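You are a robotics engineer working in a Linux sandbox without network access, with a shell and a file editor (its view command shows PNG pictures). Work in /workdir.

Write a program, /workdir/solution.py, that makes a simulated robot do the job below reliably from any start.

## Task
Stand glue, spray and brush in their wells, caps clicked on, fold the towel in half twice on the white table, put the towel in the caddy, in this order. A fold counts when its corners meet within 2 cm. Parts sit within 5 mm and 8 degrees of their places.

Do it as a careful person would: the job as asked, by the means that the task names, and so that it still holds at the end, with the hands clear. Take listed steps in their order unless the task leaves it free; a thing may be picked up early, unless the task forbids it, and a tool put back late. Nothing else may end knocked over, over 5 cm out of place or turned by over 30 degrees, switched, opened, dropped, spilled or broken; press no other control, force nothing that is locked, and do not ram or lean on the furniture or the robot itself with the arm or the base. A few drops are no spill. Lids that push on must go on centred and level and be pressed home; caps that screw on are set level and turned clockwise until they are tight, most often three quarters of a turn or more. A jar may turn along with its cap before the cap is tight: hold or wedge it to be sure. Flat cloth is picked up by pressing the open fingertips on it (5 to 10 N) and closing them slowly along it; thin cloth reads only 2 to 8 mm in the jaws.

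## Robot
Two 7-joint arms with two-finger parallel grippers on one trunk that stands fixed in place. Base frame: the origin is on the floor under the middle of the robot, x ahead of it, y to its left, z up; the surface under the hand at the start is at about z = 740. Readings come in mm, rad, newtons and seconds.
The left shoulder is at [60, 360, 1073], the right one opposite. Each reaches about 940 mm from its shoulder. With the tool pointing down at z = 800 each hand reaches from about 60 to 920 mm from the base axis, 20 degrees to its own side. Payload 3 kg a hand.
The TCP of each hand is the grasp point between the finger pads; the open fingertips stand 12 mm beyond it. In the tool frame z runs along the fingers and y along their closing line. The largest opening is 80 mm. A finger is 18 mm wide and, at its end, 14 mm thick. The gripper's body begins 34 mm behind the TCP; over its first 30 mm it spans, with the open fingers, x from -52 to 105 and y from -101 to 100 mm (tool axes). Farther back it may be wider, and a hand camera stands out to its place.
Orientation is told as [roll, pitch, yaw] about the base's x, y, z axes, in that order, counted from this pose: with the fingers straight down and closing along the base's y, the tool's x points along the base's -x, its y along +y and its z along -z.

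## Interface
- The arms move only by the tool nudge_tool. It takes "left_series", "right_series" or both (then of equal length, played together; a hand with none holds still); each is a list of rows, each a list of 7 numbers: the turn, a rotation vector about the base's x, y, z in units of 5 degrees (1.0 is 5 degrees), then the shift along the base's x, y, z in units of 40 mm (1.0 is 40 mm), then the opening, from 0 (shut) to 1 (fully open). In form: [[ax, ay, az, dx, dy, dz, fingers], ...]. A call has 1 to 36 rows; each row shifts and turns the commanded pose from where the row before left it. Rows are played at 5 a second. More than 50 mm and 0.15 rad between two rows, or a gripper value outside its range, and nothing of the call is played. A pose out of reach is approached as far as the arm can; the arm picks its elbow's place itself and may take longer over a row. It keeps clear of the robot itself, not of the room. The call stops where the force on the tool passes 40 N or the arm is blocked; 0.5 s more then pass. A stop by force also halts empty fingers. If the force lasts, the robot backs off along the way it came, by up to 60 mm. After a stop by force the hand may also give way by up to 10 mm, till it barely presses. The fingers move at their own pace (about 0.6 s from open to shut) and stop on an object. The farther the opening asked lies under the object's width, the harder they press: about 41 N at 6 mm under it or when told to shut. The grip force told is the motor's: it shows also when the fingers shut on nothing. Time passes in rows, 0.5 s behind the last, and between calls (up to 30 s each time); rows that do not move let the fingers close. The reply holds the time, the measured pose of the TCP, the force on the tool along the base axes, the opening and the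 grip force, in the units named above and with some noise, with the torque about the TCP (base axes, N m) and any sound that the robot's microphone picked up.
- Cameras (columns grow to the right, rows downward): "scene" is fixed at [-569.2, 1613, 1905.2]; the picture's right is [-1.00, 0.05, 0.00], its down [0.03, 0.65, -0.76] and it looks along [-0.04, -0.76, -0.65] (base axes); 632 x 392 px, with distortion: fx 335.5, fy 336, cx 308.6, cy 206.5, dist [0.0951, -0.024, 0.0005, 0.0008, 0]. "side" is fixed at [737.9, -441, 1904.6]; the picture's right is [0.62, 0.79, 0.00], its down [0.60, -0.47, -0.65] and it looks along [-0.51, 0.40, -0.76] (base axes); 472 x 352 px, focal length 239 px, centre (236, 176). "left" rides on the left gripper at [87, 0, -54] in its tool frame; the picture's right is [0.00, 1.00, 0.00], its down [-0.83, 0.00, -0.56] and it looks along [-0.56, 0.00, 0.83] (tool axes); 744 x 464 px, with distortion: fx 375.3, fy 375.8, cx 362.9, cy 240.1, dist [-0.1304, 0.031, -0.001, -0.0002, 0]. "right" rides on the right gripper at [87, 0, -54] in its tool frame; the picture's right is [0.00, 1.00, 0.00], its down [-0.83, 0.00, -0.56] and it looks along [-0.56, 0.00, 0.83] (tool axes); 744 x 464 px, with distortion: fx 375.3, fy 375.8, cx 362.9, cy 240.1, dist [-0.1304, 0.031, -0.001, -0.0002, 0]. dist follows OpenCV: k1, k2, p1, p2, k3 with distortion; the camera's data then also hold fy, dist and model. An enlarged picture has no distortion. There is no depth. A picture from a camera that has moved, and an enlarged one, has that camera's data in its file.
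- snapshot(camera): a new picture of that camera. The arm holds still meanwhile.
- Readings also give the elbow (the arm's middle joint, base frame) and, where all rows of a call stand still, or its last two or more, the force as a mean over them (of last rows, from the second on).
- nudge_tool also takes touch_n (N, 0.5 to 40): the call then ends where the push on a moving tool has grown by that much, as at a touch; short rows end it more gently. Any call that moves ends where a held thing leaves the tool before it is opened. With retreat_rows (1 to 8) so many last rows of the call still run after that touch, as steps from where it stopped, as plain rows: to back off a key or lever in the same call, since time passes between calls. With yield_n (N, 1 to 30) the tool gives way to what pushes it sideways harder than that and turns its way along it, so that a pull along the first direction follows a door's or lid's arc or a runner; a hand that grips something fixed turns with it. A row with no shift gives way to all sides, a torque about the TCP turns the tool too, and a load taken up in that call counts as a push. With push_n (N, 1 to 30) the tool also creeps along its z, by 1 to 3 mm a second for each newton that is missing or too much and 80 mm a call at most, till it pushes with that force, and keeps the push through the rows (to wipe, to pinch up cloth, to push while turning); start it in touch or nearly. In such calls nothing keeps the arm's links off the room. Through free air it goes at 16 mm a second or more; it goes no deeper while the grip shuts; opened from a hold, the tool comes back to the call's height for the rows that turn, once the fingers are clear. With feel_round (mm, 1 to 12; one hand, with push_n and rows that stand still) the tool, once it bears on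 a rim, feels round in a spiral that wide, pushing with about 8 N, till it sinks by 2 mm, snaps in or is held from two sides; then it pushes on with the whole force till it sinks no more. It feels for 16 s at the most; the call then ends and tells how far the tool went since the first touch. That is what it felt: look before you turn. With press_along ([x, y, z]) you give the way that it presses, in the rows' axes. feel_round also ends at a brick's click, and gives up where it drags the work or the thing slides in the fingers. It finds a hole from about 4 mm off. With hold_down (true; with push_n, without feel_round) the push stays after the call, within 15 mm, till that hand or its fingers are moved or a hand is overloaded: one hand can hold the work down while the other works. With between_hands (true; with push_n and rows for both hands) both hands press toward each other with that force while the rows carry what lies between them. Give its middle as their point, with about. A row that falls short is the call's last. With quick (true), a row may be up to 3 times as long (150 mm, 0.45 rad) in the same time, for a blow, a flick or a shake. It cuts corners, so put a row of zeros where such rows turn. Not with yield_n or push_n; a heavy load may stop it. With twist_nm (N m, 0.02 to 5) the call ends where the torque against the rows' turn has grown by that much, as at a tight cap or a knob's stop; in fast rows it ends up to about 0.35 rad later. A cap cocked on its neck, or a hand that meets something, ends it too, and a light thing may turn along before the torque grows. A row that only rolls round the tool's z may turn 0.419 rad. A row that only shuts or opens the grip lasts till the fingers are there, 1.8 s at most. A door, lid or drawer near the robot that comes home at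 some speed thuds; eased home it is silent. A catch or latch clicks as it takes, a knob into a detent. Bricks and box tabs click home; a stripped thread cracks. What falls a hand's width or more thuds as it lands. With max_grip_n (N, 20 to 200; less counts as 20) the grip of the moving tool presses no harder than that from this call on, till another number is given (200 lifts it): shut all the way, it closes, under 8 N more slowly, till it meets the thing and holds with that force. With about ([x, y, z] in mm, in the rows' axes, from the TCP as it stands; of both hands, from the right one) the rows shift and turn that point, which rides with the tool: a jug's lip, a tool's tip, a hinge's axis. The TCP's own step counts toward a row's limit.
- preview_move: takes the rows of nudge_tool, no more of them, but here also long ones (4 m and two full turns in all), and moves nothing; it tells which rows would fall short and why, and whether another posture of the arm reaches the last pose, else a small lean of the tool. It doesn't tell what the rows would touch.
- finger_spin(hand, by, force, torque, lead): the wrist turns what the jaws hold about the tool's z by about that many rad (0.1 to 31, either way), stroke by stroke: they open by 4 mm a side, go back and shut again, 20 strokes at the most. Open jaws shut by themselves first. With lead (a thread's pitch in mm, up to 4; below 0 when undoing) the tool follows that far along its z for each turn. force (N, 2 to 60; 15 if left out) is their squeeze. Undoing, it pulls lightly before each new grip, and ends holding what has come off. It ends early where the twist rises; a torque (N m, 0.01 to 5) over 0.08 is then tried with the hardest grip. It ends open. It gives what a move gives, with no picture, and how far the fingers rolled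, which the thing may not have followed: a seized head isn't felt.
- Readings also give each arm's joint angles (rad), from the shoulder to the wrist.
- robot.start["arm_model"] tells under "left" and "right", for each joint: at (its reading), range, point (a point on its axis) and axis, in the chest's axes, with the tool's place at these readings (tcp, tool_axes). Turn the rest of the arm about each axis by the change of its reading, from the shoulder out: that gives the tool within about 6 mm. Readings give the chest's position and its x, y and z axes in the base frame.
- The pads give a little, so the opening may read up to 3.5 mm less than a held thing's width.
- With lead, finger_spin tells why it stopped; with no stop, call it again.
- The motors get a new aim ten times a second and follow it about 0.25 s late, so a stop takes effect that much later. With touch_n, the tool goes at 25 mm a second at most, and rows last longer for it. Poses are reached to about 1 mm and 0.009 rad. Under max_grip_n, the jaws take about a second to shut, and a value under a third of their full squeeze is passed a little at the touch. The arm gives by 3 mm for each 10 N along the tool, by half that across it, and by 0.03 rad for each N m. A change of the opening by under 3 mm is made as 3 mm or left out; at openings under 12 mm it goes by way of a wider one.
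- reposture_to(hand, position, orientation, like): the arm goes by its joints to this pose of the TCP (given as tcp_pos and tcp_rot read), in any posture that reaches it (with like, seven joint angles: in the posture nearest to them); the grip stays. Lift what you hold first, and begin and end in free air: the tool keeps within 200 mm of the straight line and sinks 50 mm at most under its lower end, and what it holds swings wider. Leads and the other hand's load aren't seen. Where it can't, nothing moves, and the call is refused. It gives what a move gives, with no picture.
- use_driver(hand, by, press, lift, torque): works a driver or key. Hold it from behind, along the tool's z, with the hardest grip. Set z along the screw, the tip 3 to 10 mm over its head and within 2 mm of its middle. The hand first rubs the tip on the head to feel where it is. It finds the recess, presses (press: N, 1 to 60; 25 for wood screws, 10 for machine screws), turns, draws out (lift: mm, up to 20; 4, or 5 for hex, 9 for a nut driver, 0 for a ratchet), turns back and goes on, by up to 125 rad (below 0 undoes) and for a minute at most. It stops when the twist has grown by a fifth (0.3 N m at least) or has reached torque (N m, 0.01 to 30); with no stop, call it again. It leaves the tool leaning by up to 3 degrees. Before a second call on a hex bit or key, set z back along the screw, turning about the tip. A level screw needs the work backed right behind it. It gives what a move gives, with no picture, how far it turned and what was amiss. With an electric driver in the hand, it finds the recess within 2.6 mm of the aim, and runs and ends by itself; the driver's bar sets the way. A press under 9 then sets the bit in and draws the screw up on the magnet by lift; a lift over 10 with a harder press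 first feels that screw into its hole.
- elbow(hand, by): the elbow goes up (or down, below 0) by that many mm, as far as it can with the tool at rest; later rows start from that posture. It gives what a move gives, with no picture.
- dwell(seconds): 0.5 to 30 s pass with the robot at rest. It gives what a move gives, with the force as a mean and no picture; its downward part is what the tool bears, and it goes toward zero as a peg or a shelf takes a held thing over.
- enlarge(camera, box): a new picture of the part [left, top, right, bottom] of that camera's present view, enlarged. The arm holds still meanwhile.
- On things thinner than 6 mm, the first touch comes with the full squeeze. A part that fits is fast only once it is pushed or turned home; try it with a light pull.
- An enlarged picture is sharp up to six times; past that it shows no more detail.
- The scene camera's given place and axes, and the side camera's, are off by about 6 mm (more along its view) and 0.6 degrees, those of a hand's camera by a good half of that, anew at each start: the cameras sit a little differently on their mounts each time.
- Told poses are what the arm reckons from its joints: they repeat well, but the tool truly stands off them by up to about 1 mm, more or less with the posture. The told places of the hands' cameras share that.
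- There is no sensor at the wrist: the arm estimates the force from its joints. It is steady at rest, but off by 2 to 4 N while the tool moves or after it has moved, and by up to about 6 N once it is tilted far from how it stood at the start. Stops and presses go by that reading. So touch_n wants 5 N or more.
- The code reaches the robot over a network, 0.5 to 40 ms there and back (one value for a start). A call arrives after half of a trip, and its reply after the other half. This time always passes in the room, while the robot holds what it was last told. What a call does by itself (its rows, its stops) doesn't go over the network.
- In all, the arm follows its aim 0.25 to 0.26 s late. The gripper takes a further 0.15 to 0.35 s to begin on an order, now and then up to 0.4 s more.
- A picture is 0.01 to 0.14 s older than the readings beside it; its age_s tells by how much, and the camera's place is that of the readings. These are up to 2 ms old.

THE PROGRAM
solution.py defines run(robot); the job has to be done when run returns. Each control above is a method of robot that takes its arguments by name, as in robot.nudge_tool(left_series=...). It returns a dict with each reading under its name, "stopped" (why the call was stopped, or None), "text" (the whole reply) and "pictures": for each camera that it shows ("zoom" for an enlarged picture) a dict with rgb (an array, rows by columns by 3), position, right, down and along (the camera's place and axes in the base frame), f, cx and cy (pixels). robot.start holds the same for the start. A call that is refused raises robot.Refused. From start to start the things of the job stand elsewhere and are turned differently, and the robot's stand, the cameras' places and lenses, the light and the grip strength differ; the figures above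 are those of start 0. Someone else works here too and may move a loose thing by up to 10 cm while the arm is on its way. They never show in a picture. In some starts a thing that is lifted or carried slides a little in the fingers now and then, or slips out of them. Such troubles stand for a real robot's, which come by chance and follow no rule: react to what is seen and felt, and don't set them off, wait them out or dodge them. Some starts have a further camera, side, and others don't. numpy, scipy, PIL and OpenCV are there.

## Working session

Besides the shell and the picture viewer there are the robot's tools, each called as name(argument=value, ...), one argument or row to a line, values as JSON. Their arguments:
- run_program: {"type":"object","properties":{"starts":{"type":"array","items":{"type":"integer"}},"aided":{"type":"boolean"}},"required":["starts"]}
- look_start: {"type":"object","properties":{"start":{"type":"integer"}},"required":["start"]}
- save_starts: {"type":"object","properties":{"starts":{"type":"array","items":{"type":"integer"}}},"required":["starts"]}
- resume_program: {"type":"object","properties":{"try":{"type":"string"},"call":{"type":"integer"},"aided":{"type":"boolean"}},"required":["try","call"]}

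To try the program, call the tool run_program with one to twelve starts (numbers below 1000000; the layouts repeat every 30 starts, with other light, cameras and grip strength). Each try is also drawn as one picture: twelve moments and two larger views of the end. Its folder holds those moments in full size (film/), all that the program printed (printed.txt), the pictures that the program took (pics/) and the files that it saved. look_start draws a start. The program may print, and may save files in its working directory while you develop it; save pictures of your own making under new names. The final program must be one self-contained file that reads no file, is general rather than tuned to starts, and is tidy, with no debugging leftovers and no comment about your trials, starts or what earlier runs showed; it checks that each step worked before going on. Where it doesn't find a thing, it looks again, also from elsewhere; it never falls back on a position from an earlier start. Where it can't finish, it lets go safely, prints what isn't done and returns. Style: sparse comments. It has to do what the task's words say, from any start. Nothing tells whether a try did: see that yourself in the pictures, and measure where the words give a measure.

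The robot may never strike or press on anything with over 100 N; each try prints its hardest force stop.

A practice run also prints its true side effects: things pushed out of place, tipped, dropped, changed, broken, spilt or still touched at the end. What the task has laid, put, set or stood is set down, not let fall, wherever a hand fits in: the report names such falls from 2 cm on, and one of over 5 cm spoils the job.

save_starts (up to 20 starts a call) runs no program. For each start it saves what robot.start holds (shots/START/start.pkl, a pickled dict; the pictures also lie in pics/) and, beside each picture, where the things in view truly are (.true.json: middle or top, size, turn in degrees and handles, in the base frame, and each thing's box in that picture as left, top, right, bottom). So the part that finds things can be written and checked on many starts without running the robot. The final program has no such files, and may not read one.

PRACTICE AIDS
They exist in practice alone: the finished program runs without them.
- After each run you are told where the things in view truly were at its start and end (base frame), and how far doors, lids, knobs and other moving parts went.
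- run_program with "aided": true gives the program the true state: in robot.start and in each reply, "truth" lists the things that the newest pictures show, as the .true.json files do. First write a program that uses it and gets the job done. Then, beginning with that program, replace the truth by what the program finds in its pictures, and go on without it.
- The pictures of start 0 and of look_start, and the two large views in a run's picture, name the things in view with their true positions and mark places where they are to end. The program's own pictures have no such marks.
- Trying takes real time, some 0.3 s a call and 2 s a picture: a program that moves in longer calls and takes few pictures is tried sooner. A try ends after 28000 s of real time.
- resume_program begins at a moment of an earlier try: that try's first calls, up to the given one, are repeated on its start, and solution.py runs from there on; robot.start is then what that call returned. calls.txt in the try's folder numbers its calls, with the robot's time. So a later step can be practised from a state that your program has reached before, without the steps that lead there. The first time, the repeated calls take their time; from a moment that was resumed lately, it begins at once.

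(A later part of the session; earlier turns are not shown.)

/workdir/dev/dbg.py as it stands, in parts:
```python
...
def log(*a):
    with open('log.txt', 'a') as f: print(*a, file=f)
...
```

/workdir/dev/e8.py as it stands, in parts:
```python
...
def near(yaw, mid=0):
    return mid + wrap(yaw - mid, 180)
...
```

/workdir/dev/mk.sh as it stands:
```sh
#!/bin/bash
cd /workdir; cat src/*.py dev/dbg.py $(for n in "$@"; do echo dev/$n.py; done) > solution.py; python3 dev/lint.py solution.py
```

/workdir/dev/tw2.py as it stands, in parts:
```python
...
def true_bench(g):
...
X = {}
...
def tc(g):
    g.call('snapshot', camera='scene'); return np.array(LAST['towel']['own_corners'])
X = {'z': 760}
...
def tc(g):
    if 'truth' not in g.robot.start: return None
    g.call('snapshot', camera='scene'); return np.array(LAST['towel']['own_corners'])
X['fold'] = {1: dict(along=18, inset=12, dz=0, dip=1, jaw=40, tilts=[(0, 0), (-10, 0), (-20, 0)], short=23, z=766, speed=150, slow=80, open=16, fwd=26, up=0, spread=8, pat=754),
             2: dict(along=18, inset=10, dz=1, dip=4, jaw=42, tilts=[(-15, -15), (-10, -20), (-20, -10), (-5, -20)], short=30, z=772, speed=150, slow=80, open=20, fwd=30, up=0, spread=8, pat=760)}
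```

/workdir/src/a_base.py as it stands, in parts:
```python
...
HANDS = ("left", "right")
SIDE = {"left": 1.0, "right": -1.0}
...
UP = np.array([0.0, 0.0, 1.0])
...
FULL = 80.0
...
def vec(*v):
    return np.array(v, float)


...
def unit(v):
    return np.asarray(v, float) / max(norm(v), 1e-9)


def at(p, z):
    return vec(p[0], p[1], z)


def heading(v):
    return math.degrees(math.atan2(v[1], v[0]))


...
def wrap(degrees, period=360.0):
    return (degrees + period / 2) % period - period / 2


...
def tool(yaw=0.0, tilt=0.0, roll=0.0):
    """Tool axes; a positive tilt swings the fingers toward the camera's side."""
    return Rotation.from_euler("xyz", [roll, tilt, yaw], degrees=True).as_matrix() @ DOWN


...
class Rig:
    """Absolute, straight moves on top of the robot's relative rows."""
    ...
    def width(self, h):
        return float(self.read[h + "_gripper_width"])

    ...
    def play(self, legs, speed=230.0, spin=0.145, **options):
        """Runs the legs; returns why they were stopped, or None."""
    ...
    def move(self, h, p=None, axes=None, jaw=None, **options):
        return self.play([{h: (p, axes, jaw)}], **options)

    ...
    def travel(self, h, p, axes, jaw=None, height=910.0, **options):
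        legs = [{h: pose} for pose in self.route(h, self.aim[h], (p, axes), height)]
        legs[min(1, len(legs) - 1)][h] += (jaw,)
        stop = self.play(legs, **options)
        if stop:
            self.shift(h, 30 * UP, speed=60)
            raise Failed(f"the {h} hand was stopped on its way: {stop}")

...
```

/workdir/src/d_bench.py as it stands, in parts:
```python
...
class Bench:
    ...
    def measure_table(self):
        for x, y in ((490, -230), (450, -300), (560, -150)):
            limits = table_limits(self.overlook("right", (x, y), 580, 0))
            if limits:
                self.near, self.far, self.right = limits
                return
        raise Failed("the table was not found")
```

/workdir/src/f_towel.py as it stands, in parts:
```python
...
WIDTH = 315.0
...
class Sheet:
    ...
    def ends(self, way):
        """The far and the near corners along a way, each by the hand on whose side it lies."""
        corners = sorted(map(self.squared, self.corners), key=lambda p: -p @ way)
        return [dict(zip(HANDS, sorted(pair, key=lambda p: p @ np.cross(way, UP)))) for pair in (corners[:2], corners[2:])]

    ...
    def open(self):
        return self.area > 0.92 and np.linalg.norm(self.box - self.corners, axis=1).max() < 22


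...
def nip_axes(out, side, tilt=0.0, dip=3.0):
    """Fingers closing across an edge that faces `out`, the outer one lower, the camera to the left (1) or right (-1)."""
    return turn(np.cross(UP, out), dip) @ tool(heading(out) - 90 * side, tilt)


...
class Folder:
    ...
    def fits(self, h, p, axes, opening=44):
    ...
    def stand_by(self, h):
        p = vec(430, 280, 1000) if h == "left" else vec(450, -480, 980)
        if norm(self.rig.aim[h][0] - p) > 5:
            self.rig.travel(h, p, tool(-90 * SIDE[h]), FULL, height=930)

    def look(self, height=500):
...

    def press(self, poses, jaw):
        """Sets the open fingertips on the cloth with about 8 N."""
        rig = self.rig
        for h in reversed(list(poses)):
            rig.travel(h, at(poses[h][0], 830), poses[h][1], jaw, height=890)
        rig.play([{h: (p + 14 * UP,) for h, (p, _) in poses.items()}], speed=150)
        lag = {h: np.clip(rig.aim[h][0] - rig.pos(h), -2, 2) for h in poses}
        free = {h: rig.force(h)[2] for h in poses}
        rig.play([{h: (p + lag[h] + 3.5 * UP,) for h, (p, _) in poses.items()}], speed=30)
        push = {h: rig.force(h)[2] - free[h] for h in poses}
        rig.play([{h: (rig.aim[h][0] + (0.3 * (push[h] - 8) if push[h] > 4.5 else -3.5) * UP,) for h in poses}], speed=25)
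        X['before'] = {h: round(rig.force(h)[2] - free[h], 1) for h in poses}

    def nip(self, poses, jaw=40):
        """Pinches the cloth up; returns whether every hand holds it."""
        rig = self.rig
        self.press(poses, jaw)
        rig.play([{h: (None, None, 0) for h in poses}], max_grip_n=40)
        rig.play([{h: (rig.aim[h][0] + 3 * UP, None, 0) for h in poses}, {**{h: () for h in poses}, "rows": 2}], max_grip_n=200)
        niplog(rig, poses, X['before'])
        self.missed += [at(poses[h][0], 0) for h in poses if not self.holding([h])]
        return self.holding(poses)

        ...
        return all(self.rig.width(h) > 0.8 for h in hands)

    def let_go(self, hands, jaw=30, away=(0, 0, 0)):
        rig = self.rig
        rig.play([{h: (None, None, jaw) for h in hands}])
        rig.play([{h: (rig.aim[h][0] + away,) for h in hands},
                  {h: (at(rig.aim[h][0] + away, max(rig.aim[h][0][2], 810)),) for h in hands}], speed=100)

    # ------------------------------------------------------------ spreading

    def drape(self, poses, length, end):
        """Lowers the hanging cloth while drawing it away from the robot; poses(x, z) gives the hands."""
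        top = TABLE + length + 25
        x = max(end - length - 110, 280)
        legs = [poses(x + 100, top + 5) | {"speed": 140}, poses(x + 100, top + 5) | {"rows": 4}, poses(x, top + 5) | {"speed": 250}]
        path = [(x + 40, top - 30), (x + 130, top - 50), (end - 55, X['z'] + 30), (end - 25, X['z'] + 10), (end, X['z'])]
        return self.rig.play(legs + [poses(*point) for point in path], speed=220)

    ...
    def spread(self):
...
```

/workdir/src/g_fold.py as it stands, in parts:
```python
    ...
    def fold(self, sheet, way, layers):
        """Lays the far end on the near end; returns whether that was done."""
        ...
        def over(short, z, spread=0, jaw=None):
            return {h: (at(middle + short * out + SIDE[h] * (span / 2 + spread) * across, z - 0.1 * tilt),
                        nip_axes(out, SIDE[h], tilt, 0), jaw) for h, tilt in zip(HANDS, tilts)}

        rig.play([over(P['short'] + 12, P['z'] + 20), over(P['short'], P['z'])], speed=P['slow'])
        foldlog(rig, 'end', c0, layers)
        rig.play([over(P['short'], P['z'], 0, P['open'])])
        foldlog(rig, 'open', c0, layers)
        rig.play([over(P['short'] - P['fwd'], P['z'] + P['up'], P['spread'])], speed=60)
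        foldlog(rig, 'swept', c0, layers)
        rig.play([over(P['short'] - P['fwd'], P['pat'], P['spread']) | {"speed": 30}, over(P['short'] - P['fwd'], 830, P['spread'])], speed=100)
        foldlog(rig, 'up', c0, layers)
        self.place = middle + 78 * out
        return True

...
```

View /workdir/view/a.png

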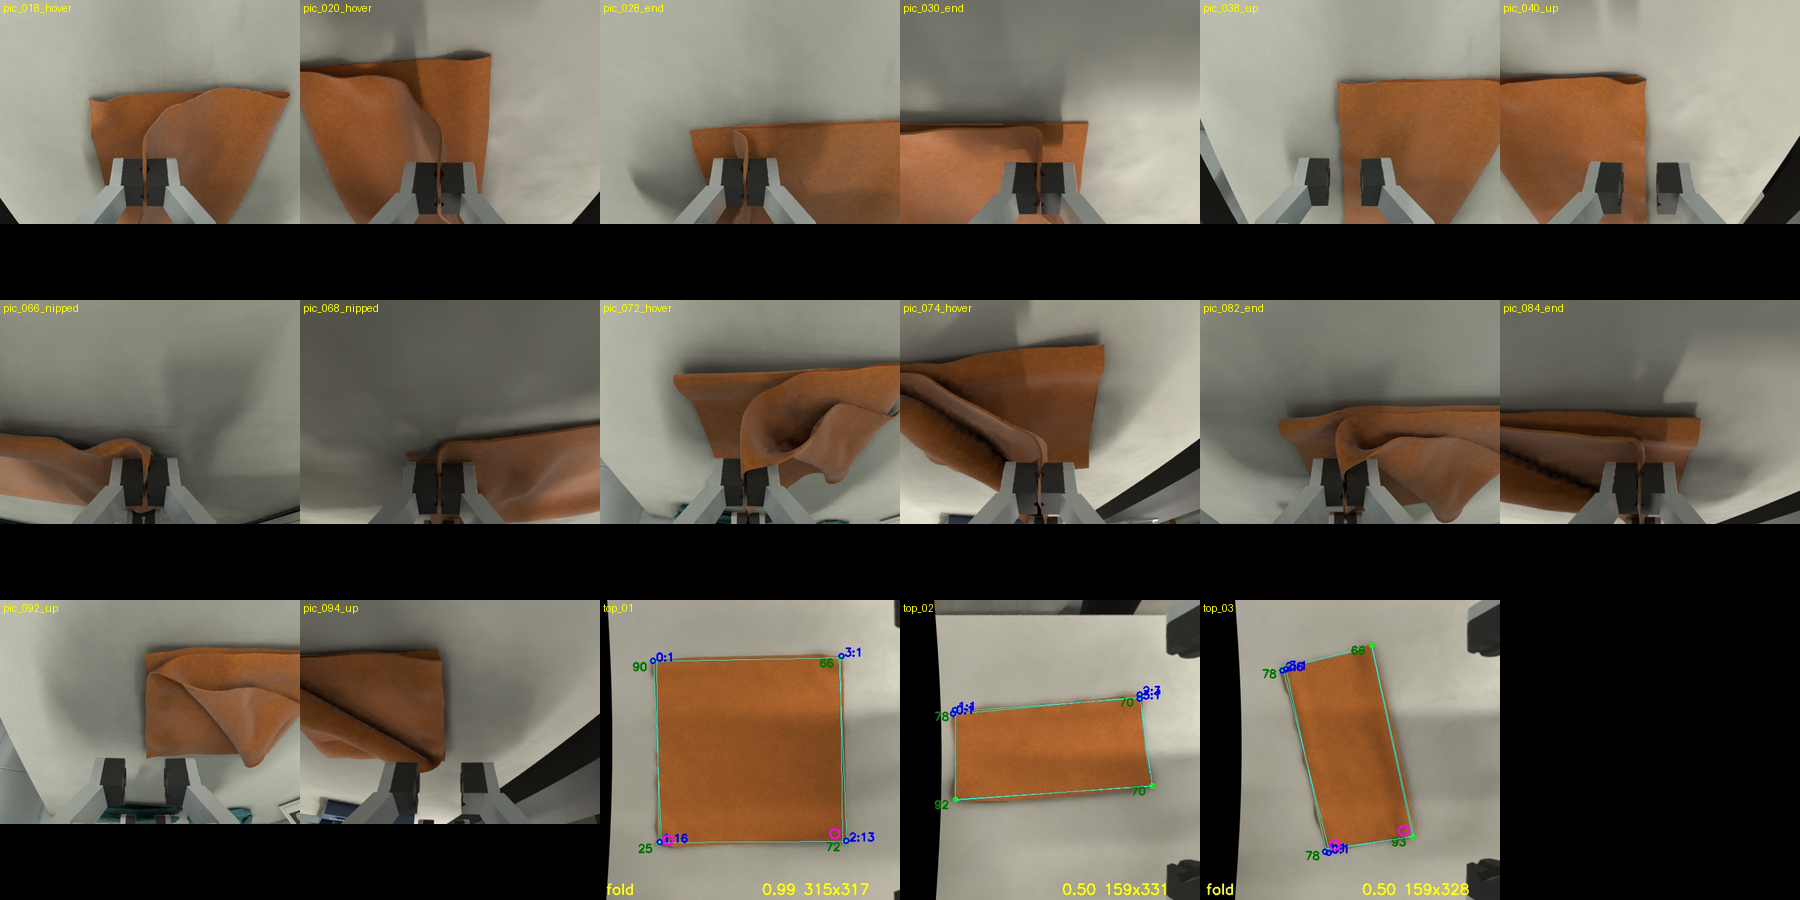

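```bash
cd /workdir; python3 - <<'E'
p='/workdir/src/g_fold.py'; s=open(p).read()
s=s.replace('''        self.place = middle + 78 * out
''','''        self.part()
        self.place = middle + 78 * out
''')
s=s.replace("middle + short * out + SIDE[h]","middle + P['shear'] * across + short * out + SIDE[h]")
open(p,'w').write(s)
p='/workdir/src/f_towel.py'; s=open(p).read()
s=s.replace('''    # ------------------------------------------------------------ spreading
''','''    def part(self):
        self.rig.play([{h: (at(self.rig.aim[h][0] + (0, 30 * SIDE[h], 0), 900),) for h in HANDS}])

    # ------------------------------------------------------------ spreading
''')
s=s.replace("def press(self, poses, jaw):","def press(self, poses, jaw, force=8):").replace("(0.3 * (push[h] - 8) if push[h] > 4.5 else -3.5)","(0.3 * (push[h] - force) if push[h] > 4.5 else -1.1 - 0.3 * force)")
s=s.replace("def nip(self, poses, jaw=40):","def nip(self, poses, jaw=40, force=8):").replace("self.press(poses, jaw)\n","self.press(poses, jaw, force)\n")
s=s.replace("return self.area > 0.92 and np","return self.area > 0.93 and self.sides[0] > WIDTH - 9 and np")
open(p,'w').write(s)
p='/workdir/dev/tw2.py'; s=open(p).read()
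s=s.replace("short=23, z=766","shear=0, short=27, z=766").replace("short=30, z=772","shear=0, short=30, z=772")
s+='''
def drape_release(f):
    g = f.rig; g.play([{h: (None, None, 30) for h in HANDS}])
    g.play([{h: (g.aim[h][0] + (20, 0, 0),) for h in HANDS}, {h: (at(g.aim[h][0] + (25, 0, 0), 830),) for h in HANDS}], speed=90)
X['z'] = 768; X['release'] = drape_release
def begin(robot):
    g = Rig(robot); b = true_bench(g)
    g.travel('left', vec(430, 280, 1000), tool(-90), FULL, height=930); g.look('left')
    b.measure_table(); return g, b, Folder(b), np.random.default_rng(int(abs(robot.start['left_tcp_pos'][0]) * 10))
'''
open(p,'w').write(s)
E
cat > dev/e30.py <<'E'
PS = [(10, 42, 4, 8), (12, 40, 0, 8), (12, 40, 1.5, 14), (21, 32, 0, 8), (24, 44, 0, 8), (5, 56, 1.5, 8), (16, 40, 1, 8), (31, 54, 0, 8)]
def run(robot):
    g, b, f, rng = begin(robot)
    X['fold'][1]['shear'] = 5
    try:
        for k in range(3):
            if f.fold(f.spread(), vec(1, 0, 0), 1): break
    except Failed as e: return log('FAILED', e)
    k0 = rng.integers(8)
    for n, spot in enumerate([('right', 22), ('left', 22), ('right', 85), ('left', 85), ('near', 95), ('near', 220), ('near', 157)]):
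        inset, jaw, dip, force = PS[(k0 + n) % 8]
        s = f.look(400); far, near = s.ends(vec(1, 0, 0)); c = tc(g); gaps = [c[a] - c[b_] for a, b_ in zip(X['top'], X['bot'])]
        if spot[0] == 'near':
            d = unit(near['left'] - near['right']); p = near['right'] + spot[1] * d; out = np.cross(UP, d); h = 'right'; gp = gaps[1] + (gaps[0] - gaps[1]) * spot[1] / 315
        else:
            h = spot[0]; d = unit(far[h] - near[h]); p = near[h] + spot[1] * d; out = np.cross(UP, d) * SIDE[h]; gp = gaps[h == 'right'] * (1 - spot[1] / 157)
        pose = next(((at(p - inset * out, 752), nip_axes(out, side, 0, dip)) for side in sorted((1, -1), key=lambda sd: abs(wrap(heading(out) - 90 * sd + 30 * SIDE[h]))) if f.fits(h, at(p - inset * out, 752), nip_axes(out, side, 0, dip), jaw)), None)
        if pose is None: continue
        if h == 'left': f.stand_by('right')
        try:
            f.nip({h: pose}, jaw, force); w = g.width(h); q = g.aim[h][0]
            g.move(h, at(q - 22 * out, 790), speed=80); v = g.look(h)
            pts = np.array([at(p - a * out + e * d, 741) for a in (-4, 0, 4) for e in (-20, -10, 0, 10, 20)])[None]
            im = v.rgb.copy()
            cv2.putText(im, 'P%d %s top%+.0f w%.1f' % ((k0 + n) % 8, spot, gp @ out, w), (150, 120), 0, 0.9, (0, 0, 255), 2)
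            cv2.imwrite('nip_%d_%d.png' % ((k0 + n) % 8, n), im[90:440, 140:600, ::-1])
            log('TWO', (k0 + n) % 8, spot, 'top out %.0f' % (gp @ out), 'w', w, g.width(h), X['before'][h])
            g.move(h, at(q - 5 * out, 762), speed=60); g.move(h, None, None, 30); g.move(h, at(q + 15 * out, 760), speed=60); g.move(h, at(q + 15 * out, 830))
        except Failed as e: log('FAILED', e)
E
bash dev/mk.sh tw2 e30
```

```text
(no output)
```

run_program(
  starts=[1,5,7,9,10,12,19,20],
  aided=true,
)

```text
start 1: the program ran to its end; ended at 272 s after 194 calls; force stops 0; side effects: none; picture: runs/042_start1/film.png
truly, at the start (base frame, mm): glue stick middle [380.0, 237.0, 786.0], turned 127.0 degrees; bed spray middle [453.0, 139.0, 792.0], turned 127.0 degrees; nozzle brush middle [512.0, 257.0, 752.0], turned -143.0 degrees; glue cap middle [501.0, 175.0, 757.0], turned 127.0 degrees; spray cap middle [428.0, 273.0, 760.0], turned 127.0 degrees; towel middle [453.0, -236.0, 766.0], its own corners [[401.0, -241.0, 749.0], [463.0, -329.0, 748.0], [393.0, -293.0, 767.0], [478.0, -121.0, 741.0]], 20% lying open; white table top [646.0, -233.0, 740.0], turned -90.0 degrees; caddy top [461.0, 220.0, 744.0], turned 127.0 degrees; fan carrier middle [636.0, 589.0, 764.0], turned 0.0 degrees; caddy middle [437.0, 202.0, 756.0], turned 127.0 degrees
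truly, at the end (base frame, mm): glue stick middle [380.0, 237.0, 786.0], turned 127.0 degrees; bed spray middle [453.0, 139.0, 792.0], turned 127.0 degrees; nozzle brush middle [512.0, 257.0, 752.0], turned -143.0 degrees; glue cap middle [501.0, 175.0, 757.0], turned 127.0 degrees; spray cap middle [428.0, 273.0, 760.0], turned 127.0 degrees; towel middle [437.0, -256.0, 744.0], its own corners [[437.0, -407.0, 745.0], [382.0, -413.0, 741.0], [350.0, -115.0, 743.0], [392.0, -121.0, 746.0]], 44% lying open; white table top [646.0, -233.0, 740.0], turned -90.0 degrees; caddy top [461.0, 220.0, 744.0], turned 127.0 degrees; caddy middle [437.0, 202.0, 756.0], turned 127.0 degrees; fan carrier middle [636.0, 589.0, 764.0], turned 0.0 degrees

start 5: the program ran to its end; ended at 286 s after 212 calls; force stops 0; side effects: none; picture: runs/042_start5/film.png
truly, at the start (base frame, mm): glue stick middle [456.0, 385.0, 786.0], turned 141.0 degrees; bed spray middle [551.0, 309.0, 792.0], turned 141.0 degrees; nozzle brush middle [578.0, 438.0, 752.0], turned -129.0 degrees; glue cap middle [589.0, 356.0, 757.0], turned 141.0 degrees; spray cap middle [493.0, 432.0, 760.0], turned 141.0 degrees; towel middle [531.0, -126.0, 766.0], its own corners [[486.0, -145.0, 741.0], [560.0, -223.0, 745.0], [467.0, -179.0, 744.0], [519.0, -8.0, 741.0]], 19% lying open; white table top [696.0, -183.0, 740.0], turned -90.0 degrees; caddy top [539.0, 390.0, 744.0], turned 141.0 degrees; caddy middle [520.0, 366.0, 756.0], turned 141.0 degrees; fan carrier middle [686.0, 639.0, 764.0], turned 0.0 degrees
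truly, at the end (base frame, mm): glue stick middle [456.0, 385.0, 786.0], turned 141.0 degrees; bed spray middle [551.0, 309.0, 792.0], turned 141.0 degrees; nozzle brush middle [578.0, 438.0, 752.0], turned -129.0 degrees; glue cap middle [589.0, 356.0, 757.0], turned 141.0 degrees; spray cap middle [493.0, 432.0, 760.0], turned 141.0 degrees; towel middle [412.0, -123.0, 746.0], its own corners [[340.0, 4.0, 741.0], [328.0, -250.0, 741.0], [387.0, -260.0, 757.0], [337.0, -27.0, 742.0]], 41% lying open; white table top [696.0, -183.0, 740.0], turned -90.0 degrees; caddy top [539.0, 390.0, 744.0], turned 141.0 degrees; caddy middle [520.0, 366.0, 756.0], turned 141.0 degrees

start 7: the program ran to its end; ended at 300 s after 215 calls; force stops 0; side effects: none; picture: runs/042_start7/film.png
truly, at the start (base frame, mm): glue stick middle [396.0, 247.0, 786.0], turned 165.0 degrees; bed spray middle [513.0, 215.0, 792.0], turned 165.0 degrees; nozzle brush middle [487.0, 345.0, 752.0], turned -105.0 degrees; glue cap middle [529.0, 273.0, 757.0], turned 165.0 degrees; spray cap middle [411.0, 305.0, 760.0], turned 165.0 degrees; towel middle [466.0, -181.0, 764.0], its own corners [[390.0, -194.0, 743.0], [476.0, -263.0, 741.0], [424.0, -212.0, 795.0], [479.0, -82.0, 741.0]], 23% lying open; white table top [646.0, -183.0, 740.0], turned -90.0 degrees; caddy top [470.0, 284.0, 744.0], turned 165.0 degrees; caddy middle [462.0, 255.0, 756.0], turned 165.0 degrees
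truly, at the end (base frame, mm): glue stick middle [396.0, 247.0, 786.0], turned 165.0 degrees; bed spray middle [513.0, 215.0, 792.0], turned 165.0 degrees; nozzle brush middle [487.0, 345.0, 752.0], turned -105.0 degrees; glue cap middle [529.0, 273.0, 757.0], turned 165.0 degrees; spray cap middle [411.0, 305.0, 760.0], turned 165.0 degrees; towel middle [408.0, -188.0, 743.0], its own corners [[342.0, -37.0, 741.0], [309.0, -328.0, 741.0], [343.0, -343.0, 746.0], [362.0, -31.0, 743.0]], 51% lying open; white table top [646.0, -183.0, 740.0], turned -90.0 degrees; caddy top [470.0, 284.0, 744.0], turned 165.0 degrees; caddy middle [462.0, 255.0, 756.0], turned 165.0 degrees

start 9: the program ran to its end; ended at 261 s after 197 calls; force stops 0; side effects: none; picture: runs/042_start9/film.png
truly, at the start (base frame, mm): glue stick middle [428.0, 334.0, 786.0], turned 85.0 degrees; bed spray middle [416.0, 213.0, 792.0], turned 85.0 degrees; nozzle brush middle [539.0, 261.0, 752.0], turned 175.0 degrees; glue cap middle [476.0, 207.0, 757.0], turned 85.0 degrees; spray cap middle [488.0, 329.0, 760.0], turned 85.0 degrees; towel middle [431.0, -160.0, 764.0], its own corners [[383.0, -165.0, 742.0], [428.0, -270.0, 750.0], [426.0, -155.0, 794.0], [471.0, -30.0, 741.0]], 25% lying open; white table top [646.0, -183.0, 740.0], turned -90.0 degrees; caddy top [477.0, 267.0, 744.0], turned 85.0 degrees; caddy middle [447.0, 270.0, 756.0], turned 85.0 degrees; fan carrier middle [636.0, 639.0, 764.0], turned 0.0 degrees; winder leaflet middle [935.0, -293.0, 873.0], turned -90.0 degrees; box leaflet middle [935.0, 157.0, 873.0], turned -90.0 degrees
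truly, at the end (base frame, mm): glue stick middle [428.0, 334.0, 786.0], turned 85.0 degrees; bed spray middle [416.0, 213.0, 792.0], turned 85.0 degrees; nozzle brush middle [539.0, 261.0, 752.0], turned 175.0 degrees; glue cap middle [476.0, 207.0, 757.0], turned 85.0 degrees; spray cap middle [488.0, 329.0, 760.0], turned 85.0 degrees; towel middle [433.0, -125.0, 744.0], its own corners [[385.0, 26.0, 754.0], [393.0, -264.0, 770.0], [389.0, -290.0, 747.0], [341.0, 8.0, 747.0]], 44% lying open; white table top [646.0, -183.0, 740.0], turned -90.0 degrees; caddy top [477.0, 267.0, 744.0], turned 85.0 degrees; caddy middle [447.0, 270.0, 756.0], turned 85.0 degrees

start 10: the program ran to its end; ended at 436 s after 284 calls; force stops 0; side effects: none; picture: runs/042_start10/film.png
truly, at the start (base frame, mm): glue stick middle [441.0, 255.0, 786.0], turned 174.0 degrees; bed spray middle [563.0, 242.0, 792.0], turned 174.0 degrees; nozzle brush middle [517.0, 366.0, 752.0], turned -96.0 degrees; glue cap middle [569.0, 301.0, 757.0], turned 174.0 degrees; spray cap middle [448.0, 315.0, 760.0], turned 174.0 degrees; towel middle [415.0, -184.0, 766.0], its own corners [[367.0, -192.0, 743.0], [422.0, -284.0, 741.0], [340.0, -222.0, 761.0], [466.0, -83.0, 741.0]], 18% lying open; white table top [646.0, -183.0, 740.0], turned -90.0 degrees; caddy top [509.0, 303.0, 744.0], turned 174.0 degrees; fan carrier middle [636.0, 639.0, 764.0], turned 0.0 degrees; caddy middle [506.0, 273.0, 756.0], turned 174.0 degrees
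truly, at the end (base frame, mm): glue stick middle [441.0, 255.0, 786.0], turned 174.0 degrees; bed spray middle [563.0, 242.0, 792.0], turned 174.0 degrees; nozzle brush middle [517.0, 366.0, 752.0], turned -96.0 degrees; glue cap middle [569.0, 301.0, 757.0], turned 174.0 degrees; spray cap middle [448.0, 315.0, 760.0], turned 174.0 degrees; towel middle [430.0, -174.0, 744.0], its own corners [[422.0, -36.0, 749.0], [443.0, -299.0, 746.0], [388.0, -333.0, 741.0], [362.0, -68.0, 741.0]], 43% lying open; white table top [646.0, -183.0, 740.0], turned -90.0 degrees; caddy top [509.0, 303.0, 744.0], turned 174.0 degrees; caddy middle [506.0, 273.0, 756.0], turned 174.0 degrees

start 12: the program ran to its end; ended at 300 s after 204 calls; force stops 0; side effects: none; picture: runs/042_start12/film.png
truly, at the start (base frame, mm): glue stick middle [477.0, 154.0, 786.0], turned -128.0 degrees; bed spray middle [551.0, 250.0, 792.0], turned -128.0 degrees; nozzle brush middle [422.0, 275.0, 752.0], turned -38.0 degrees; glue cap middle [504.0, 287.0, 757.0], turned -128.0 degrees; spray cap middle [429.0, 190.0, 760.0], turned -128.0 degrees; towel middle [514.0, -253.0, 767.0], its own corners [[471.0, -273.0, 744.0], [550.0, -341.0, 757.0], [459.0, -308.0, 757.0], [521.0, -135.0, 741.0]], 19% lying open; white table top [696.0, -283.0, 740.0], turned -90.0 degrees; caddy top [471.0, 236.0, 744.0], turned -128.0 degrees; caddy middle [495.0, 218.0, 756.0], turned -128.0 degrees; box leaflet middle [985.0, 57.0, 873.0], turned -90.0 degrees; winder leaflet middle [985.0, -393.0, 873.0], turned -90.0 degrees
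truly, at the end (base frame, mm): glue stick middle [477.0, 154.0, 786.0], turned -128.0 degrees; bed spray middle [551.0, 250.0, 792.0], turned -128.0 degrees; nozzle brush middle [422.0, 275.0, 752.0], turned -38.0 degrees; glue cap middle [504.0, 287.0, 757.0], turned -128.0 degrees; spray cap middle [429.0, 190.0, 760.0], turned -128.0 degrees; towel middle [420.0, -247.0, 744.0], its own corners [[362.0, -396.0, 749.0], [352.0, -101.0, 741.0], [325.0, -112.0, 750.0], [338.0, -387.0, 742.0]], 49% lying open; white table top [696.0, -283.0, 740.0], turned -90.0 degrees; caddy top [471.0, 236.0, 744.0], turned -128.0 degrees; caddy middle [495.0, 218.0, 756.0], turned -128.0 degrees; fan carrier middle [686.0, 539.0, 764.0], turned 0.0 degrees

start 19: the program ran to its end; ended at 322 s after 233 calls; force stops 0; side effects: none; picture: runs/042_start19/film.png
truly, at the start (base frame, mm): glue stick middle [444.0, 283.0, 786.0], turned 163.0 degrees; bed spray middle [561.0, 248.0, 792.0], turned 163.0 degrees; nozzle brush middle [538.0, 378.0, 752.0], turned -107.0 degrees; glue cap middle [578.0, 305.0, 757.0], turned 163.0 degrees; spray cap middle [462.0, 340.0, 760.0], turned 163.0 degrees; towel middle [439.0, -152.0, 771.0], its own corners [[402.0, -170.0, 741.0], [477.0, -245.0, 746.0], [393.0, -159.0, 780.0], [476.0, -50.0, 741.0]], 18% lying open; white table top [646.0, -233.0, 740.0], turned -90.0 degrees; caddy top [520.0, 318.0, 744.0], turned 163.0 degrees; caddy middle [511.0, 289.0, 756.0], turned 163.0 degrees; fan carrier middle [636.0, 589.0, 764.0], turned 0.0 degrees; box leaflet middle [935.0, 107.0, 873.0], turned -90.0 degrees
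truly, at the end (base frame, mm): glue stick middle [444.0, 283.0, 786.0], turned 163.0 degrees; bed spray middle [561.0, 248.0, 792.0], turned 163.0 degrees; nozzle brush middle [538.0, 378.0, 752.0], turned -107.0 degrees; glue cap middle [578.0, 305.0, 757.0], turned 163.0 degrees; spray cap middle [462.0, 340.0, 760.0], turned 163.0 degrees; towel middle [402.0, -143.0, 744.0], its own corners [[351.0, -297.0, 741.0], [325.0, -31.0, 763.0], [300.0, -16.0, 741.0], [375.0, -269.0, 743.0]], 48% lying open; white table top [646.0, -233.0, 740.0], turned -90.0 degrees; caddy top [520.0, 318.0, 744.0], turned 163.0 degrees; caddy middle [511.0, 289.0, 756.0], turned 163.0 degrees; fan carrier middle [636.0, 589.0, 764.0], turned 0.0 degrees

start 20: the program ran to its end; ended at 237 s after 136 calls; force stops 0; side effects: none; picture: runs/042_start20/film.png
truly, at the start (base frame, mm): glue stick middle [365.0, 221.0, 786.0], turned -176.0 degrees; bed spray middle [486.0, 229.0, 792.0], turned -176.0 degrees; nozzle brush middle [420.0, 343.0, 752.0], turned -86.0 degrees; glue cap middle [483.0, 289.0, 757.0], turned -176.0 degrees; spray cap middle [361.0, 281.0, 760.0], turned -176.0 degrees; towel middle [458.0, -222.0, 766.0], its own corners [[405.0, -238.0, 744.0], [479.0, -294.0, 742.0], [405.0, -289.0, 783.0], [476.0, -110.0, 741.0]], 20% lying open; white table top [646.0, -233.0, 740.0], turned -90.0 degrees; caddy top [423.0, 280.0, 744.0], turned -176.0 degrees; caddy middle [425.0, 250.0, 756.0], turned -176.0 degrees; fan carrier middle [636.0, 589.0, 764.0], turned 0.0 degrees; box leaflet middle [935.0, 107.0, 873.0], turned -90.0 degrees
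truly, at the end (base frame, mm): glue stick middle [365.0, 221.0, 786.0], turned -176.0 degrees; bed spray middle [486.0, 229.0, 792.0], turned -176.0 degrees; nozzle brush middle [420.0, 343.0, 752.0], turned -86.0 degrees; glue cap middle [483.0, 289.0, 757.0], turned -176.0 degrees; spray cap middle [361.0, 281.0, 760.0], turned -176.0 degrees; towel middle [537.0, -186.0, 742.0], its own corners [[379.0, -28.0, 741.0], [383.0, -337.0, 757.0], [689.0, -345.0, 753.0], [681.0, -34.0, 761.0]], 96% lying open; white table top [646.0, -233.0, 740.0], turned -90.0 degrees; caddy top [423.0, 280.0, 744.0], turned -176.0 degrees; winder leaflet middle [935.0, -343.0, 873.0], turned -90.0 degrees; box leaflet middle [935.0, 107.0, 873.0], turned -90.0 degrees; caddy middle [425.0, 250.0, 756.0], turned -176.0 degrees; teal t-shirt middle [750.0, -702.0, 775.0], its own corners (two of the hem, then the upper outer ends) [[774.0, -762.0, 741.0], [727.0, -712.0, 741.0], [760.0, -595.0, 741.0], [789.0, -678.0, 741.0]], the middle of its top edge [772.0, -686.0, 816.0], 17% lying open; folded teal t-shirt middle [469.0, -687.0, 750.0], turned -91.0 degrees; folded teal t-shirt middle [461.0, -691.0, 771.0], turned -89.0 degrees
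```

```bash
cd /workdir; for d in runs/042_*; do echo $d $(grep SHEET $d/log.txt | awk '{print $4}'); grep "FOLD1 up\|FAILED\|NOTE" $d/log.txt | cut -c1-200; done; cat runs/042_*/log.txt | grep "^TWO" | sort -k2,2n -s
```

```text
runs/042_start1 0.19 0.73 0.97 0.45 0.44 0.44 0.44 0.44 0.43 0.43
FOLD1 up far-tcp [[36, -11, -87], [59, -21, -83]] near [[398, -99, 741], [395, -409, 741]] gap [[41, -14, 3], [62, -9, 7]] w [16.5, 16.0]
runs/042_start10 0.17 0.43 0.69 0.72 0.73 0.45 0.87 0.97 0.44 0.44 0.44 0.43 0.43 0.43 0.43
FOLD1 up far-tcp [[17, 17, -79], [41, 20, -83]] near [[389, -58, 741], [406, -338, 741]] gap [[17, 35, 8], [43, 24, 6]] w [16.1, 16.3]
NOTE desync right [-2. -1. -8.]
NOTE desync right [1. 1. 8.]
runs/042_start12 0.19 0.49 0.89 0.98 0.53 0.53 0.53 0.52 0.52 0.50 0.49
FOLD1 up far-tcp [[-26, 6, -83], [-22, -11, -74]] near [[374, -99, 741], [397, -406, 741]] gap [[-18, 3, 5], [-22, -1, 15]] w [16.3, 16.3]
runs/042_start19 0.18 0.31 0.45 0.87 0.99 0.50 0.50 0.50 0.49 0.49 0.48 0.47
NOTE desync left [-4.  2. -9.]
NOTE desync left [ 2. -2. 10.]
FOLD1 up far-tcp [[2, -10, -72], [-11, -4, -86]] near [[362, 3, 745], [413, -272, 744]] gap [[33, -12, 13], [-23, -28, 0]] w [16.4, 15.8]
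runs/042_start20 0.19 0.36 0.50 0.43 0.54 0.62 0.95
FAILED the left hand was stopped on its way: out of reach
runs/042_start5 0.18 0.62 0.79 0.97 0.45 0.45 0.45 0.44 0.43 0.42 0.42
FOLD1 up far-tcp [[-18, -22, -86], [48, -6, -75]] near [[402, 44, 741], [391, -267, 741]] gap [[-14, -31, 3], [55, 0, 14]] w [16.0, 16.0]
runs/042_start7 0.22 0.45 0.93 0.97 0.51 0.52 0.50 0.50 0.51 0.48 0.49
FOLD1 up far-tcp [[-6, 15, -89], [-29, 3, -88]] near [[391, -37, 741], [385, -345, 745]] gap [[-5, 12, 0], [-20, 12, -2]] w [15.9, 15.9]
runs/042_start9 0.24 0.54 0.98 0.46 0.45 0.46 0.45 0.45 0.45 0.45
FOLD1 up far-tcp [[35, 13, -82], [2, 7, -49]] near [[381, 27, 750], [397, -283, 747]] gap [[37, 10, -2], [-1, 22, 34]] w [16.3, 15.9]
TWO 0 ('near', 157) top out -49 w 3.4 1.7 13.4
TWO 0 ('near', 157) top out -61 w 2.9 1.9 15.5
TWO 0 ('near', 220) top out 23 w 7.1 7.1 6.5
TWO 0 ('left', 22) top out 8 w 2.5 2.5 6.8
TWO 1 ('right', 22) top out 23 w 2.2 2.2 0.6
TWO 1 ('right', 22) top out -3 w 2.5 2.5 9.8
TWO 1 ('near', 157) top out 27 w 0.0 0.0 11.0
TWO 1 ('right', 85) top out -9 w 1.8 1.8 4.6
TWO 2 ('right', 22) top out 12 w 1.9 1.9 11.1
TWO 2 ('right', 22) top out -16 w 2.6 2.4 10.8
TWO 2 ('right', 22) top out 0 w 8.3 8.0 3.8
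TWO 2 ('left', 22) top out -15 w 2.3 2.3 7.1
TWO 2 ('left', 22) top out -29 w 1.9 1.9 13.6
TWO 2 ('left', 85) top out 3 w 5.1 5.1 4.3
TWO 3 ('left', 22) top out -12 w 2.7 2.7 6.3
TWO 3 ('left', 22) top out 24 w 2.9 2.4 10.9
TWO 3 ('left', 22) top out -1 w 0.0 0.0 5.7
TWO 3 ('right', 85) top out 13 w 0.0 0.0 15.9
TWO 3 ('right', 85) top out -4 w 3.4 3.4 4.9
TWO 3 ('right', 22) top out -9 w 4.6 1.8 9.1
TWO 3 ('near', 95) top out -19 w 1.8 1.8 5.8
TWO 4 ('right', 85) top out -3 w 6.8 6.7 5.1
TWO 4 ('right', 85) top out -6 w 3.6 3.6 0.4
TWO 4 ('right', 85) top out -1 w 2.2 2.2 14.3
TWO 4 ('left', 85) top out -10 w 7.7 7.7 6.4
TWO 4 ('left', 85) top out -18 w 2.1 2.1 5.8
TWO 4 ('left', 22) top out 10 w 2.3 2.3 7.1
TWO 4 ('near', 220) top out -30 w 3.9 3.9 3.1
TWO 5 ('left', 85) top out -4 w 5.7 5.7 1.4
TWO 5 ('left', 85) top out 11 w 5.0 5.0 9.0
TWO 5 ('left', 85) top out -2 w 5.1 5.1 3.3
TWO 5 ('near', 95) top out 14 w 2.3 2.3 2.2
TWO 5 ('near', 95) top out -41 w 3.1 3.1 4.3
TWO 5 ('right', 85) top out -6 w 1.8 1.8 6.4
TWO 5 ('near', 157) top out -18 w 3.2 3.2 6.7
TWO 6 ('near', 95) top out -56 w 6.3 2.5 6.4
TWO 6 ('near', 95) top out -52 w 8.2 1.9 9.3
TWO 6 ('near', 95) top out 21 w 2.6 2.6 3.7
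TWO 6 ('near', 220) top out -8 w 3.2 3.1 5.4
TWO 6 ('near', 220) top out -16 w 0.0 0.0 5.9
TWO 6 ('left', 85) top out 2 w 3.9 3.9 7.1
TWO 7 ('near', 220) top out -48 w 7.0 2.7 8.3
TWO 7 ('near', 220) top out -58 w 7.0 2.2 7.6
TWO 7 ('near', 220) top out 30 w 2.2 2.2 9.5
TWO 7 ('near', 157) top out 3 w 5.6 5.4 9.9
TWO 7 ('near', 157) top out -25 w 4.2 4.2 6.2
TWO 7 ('near', 95) top out 26 w 3.9 3.9 5.1
TWO 7 ('right', 22) top out -19 w 2.8 2.8 10.2
```

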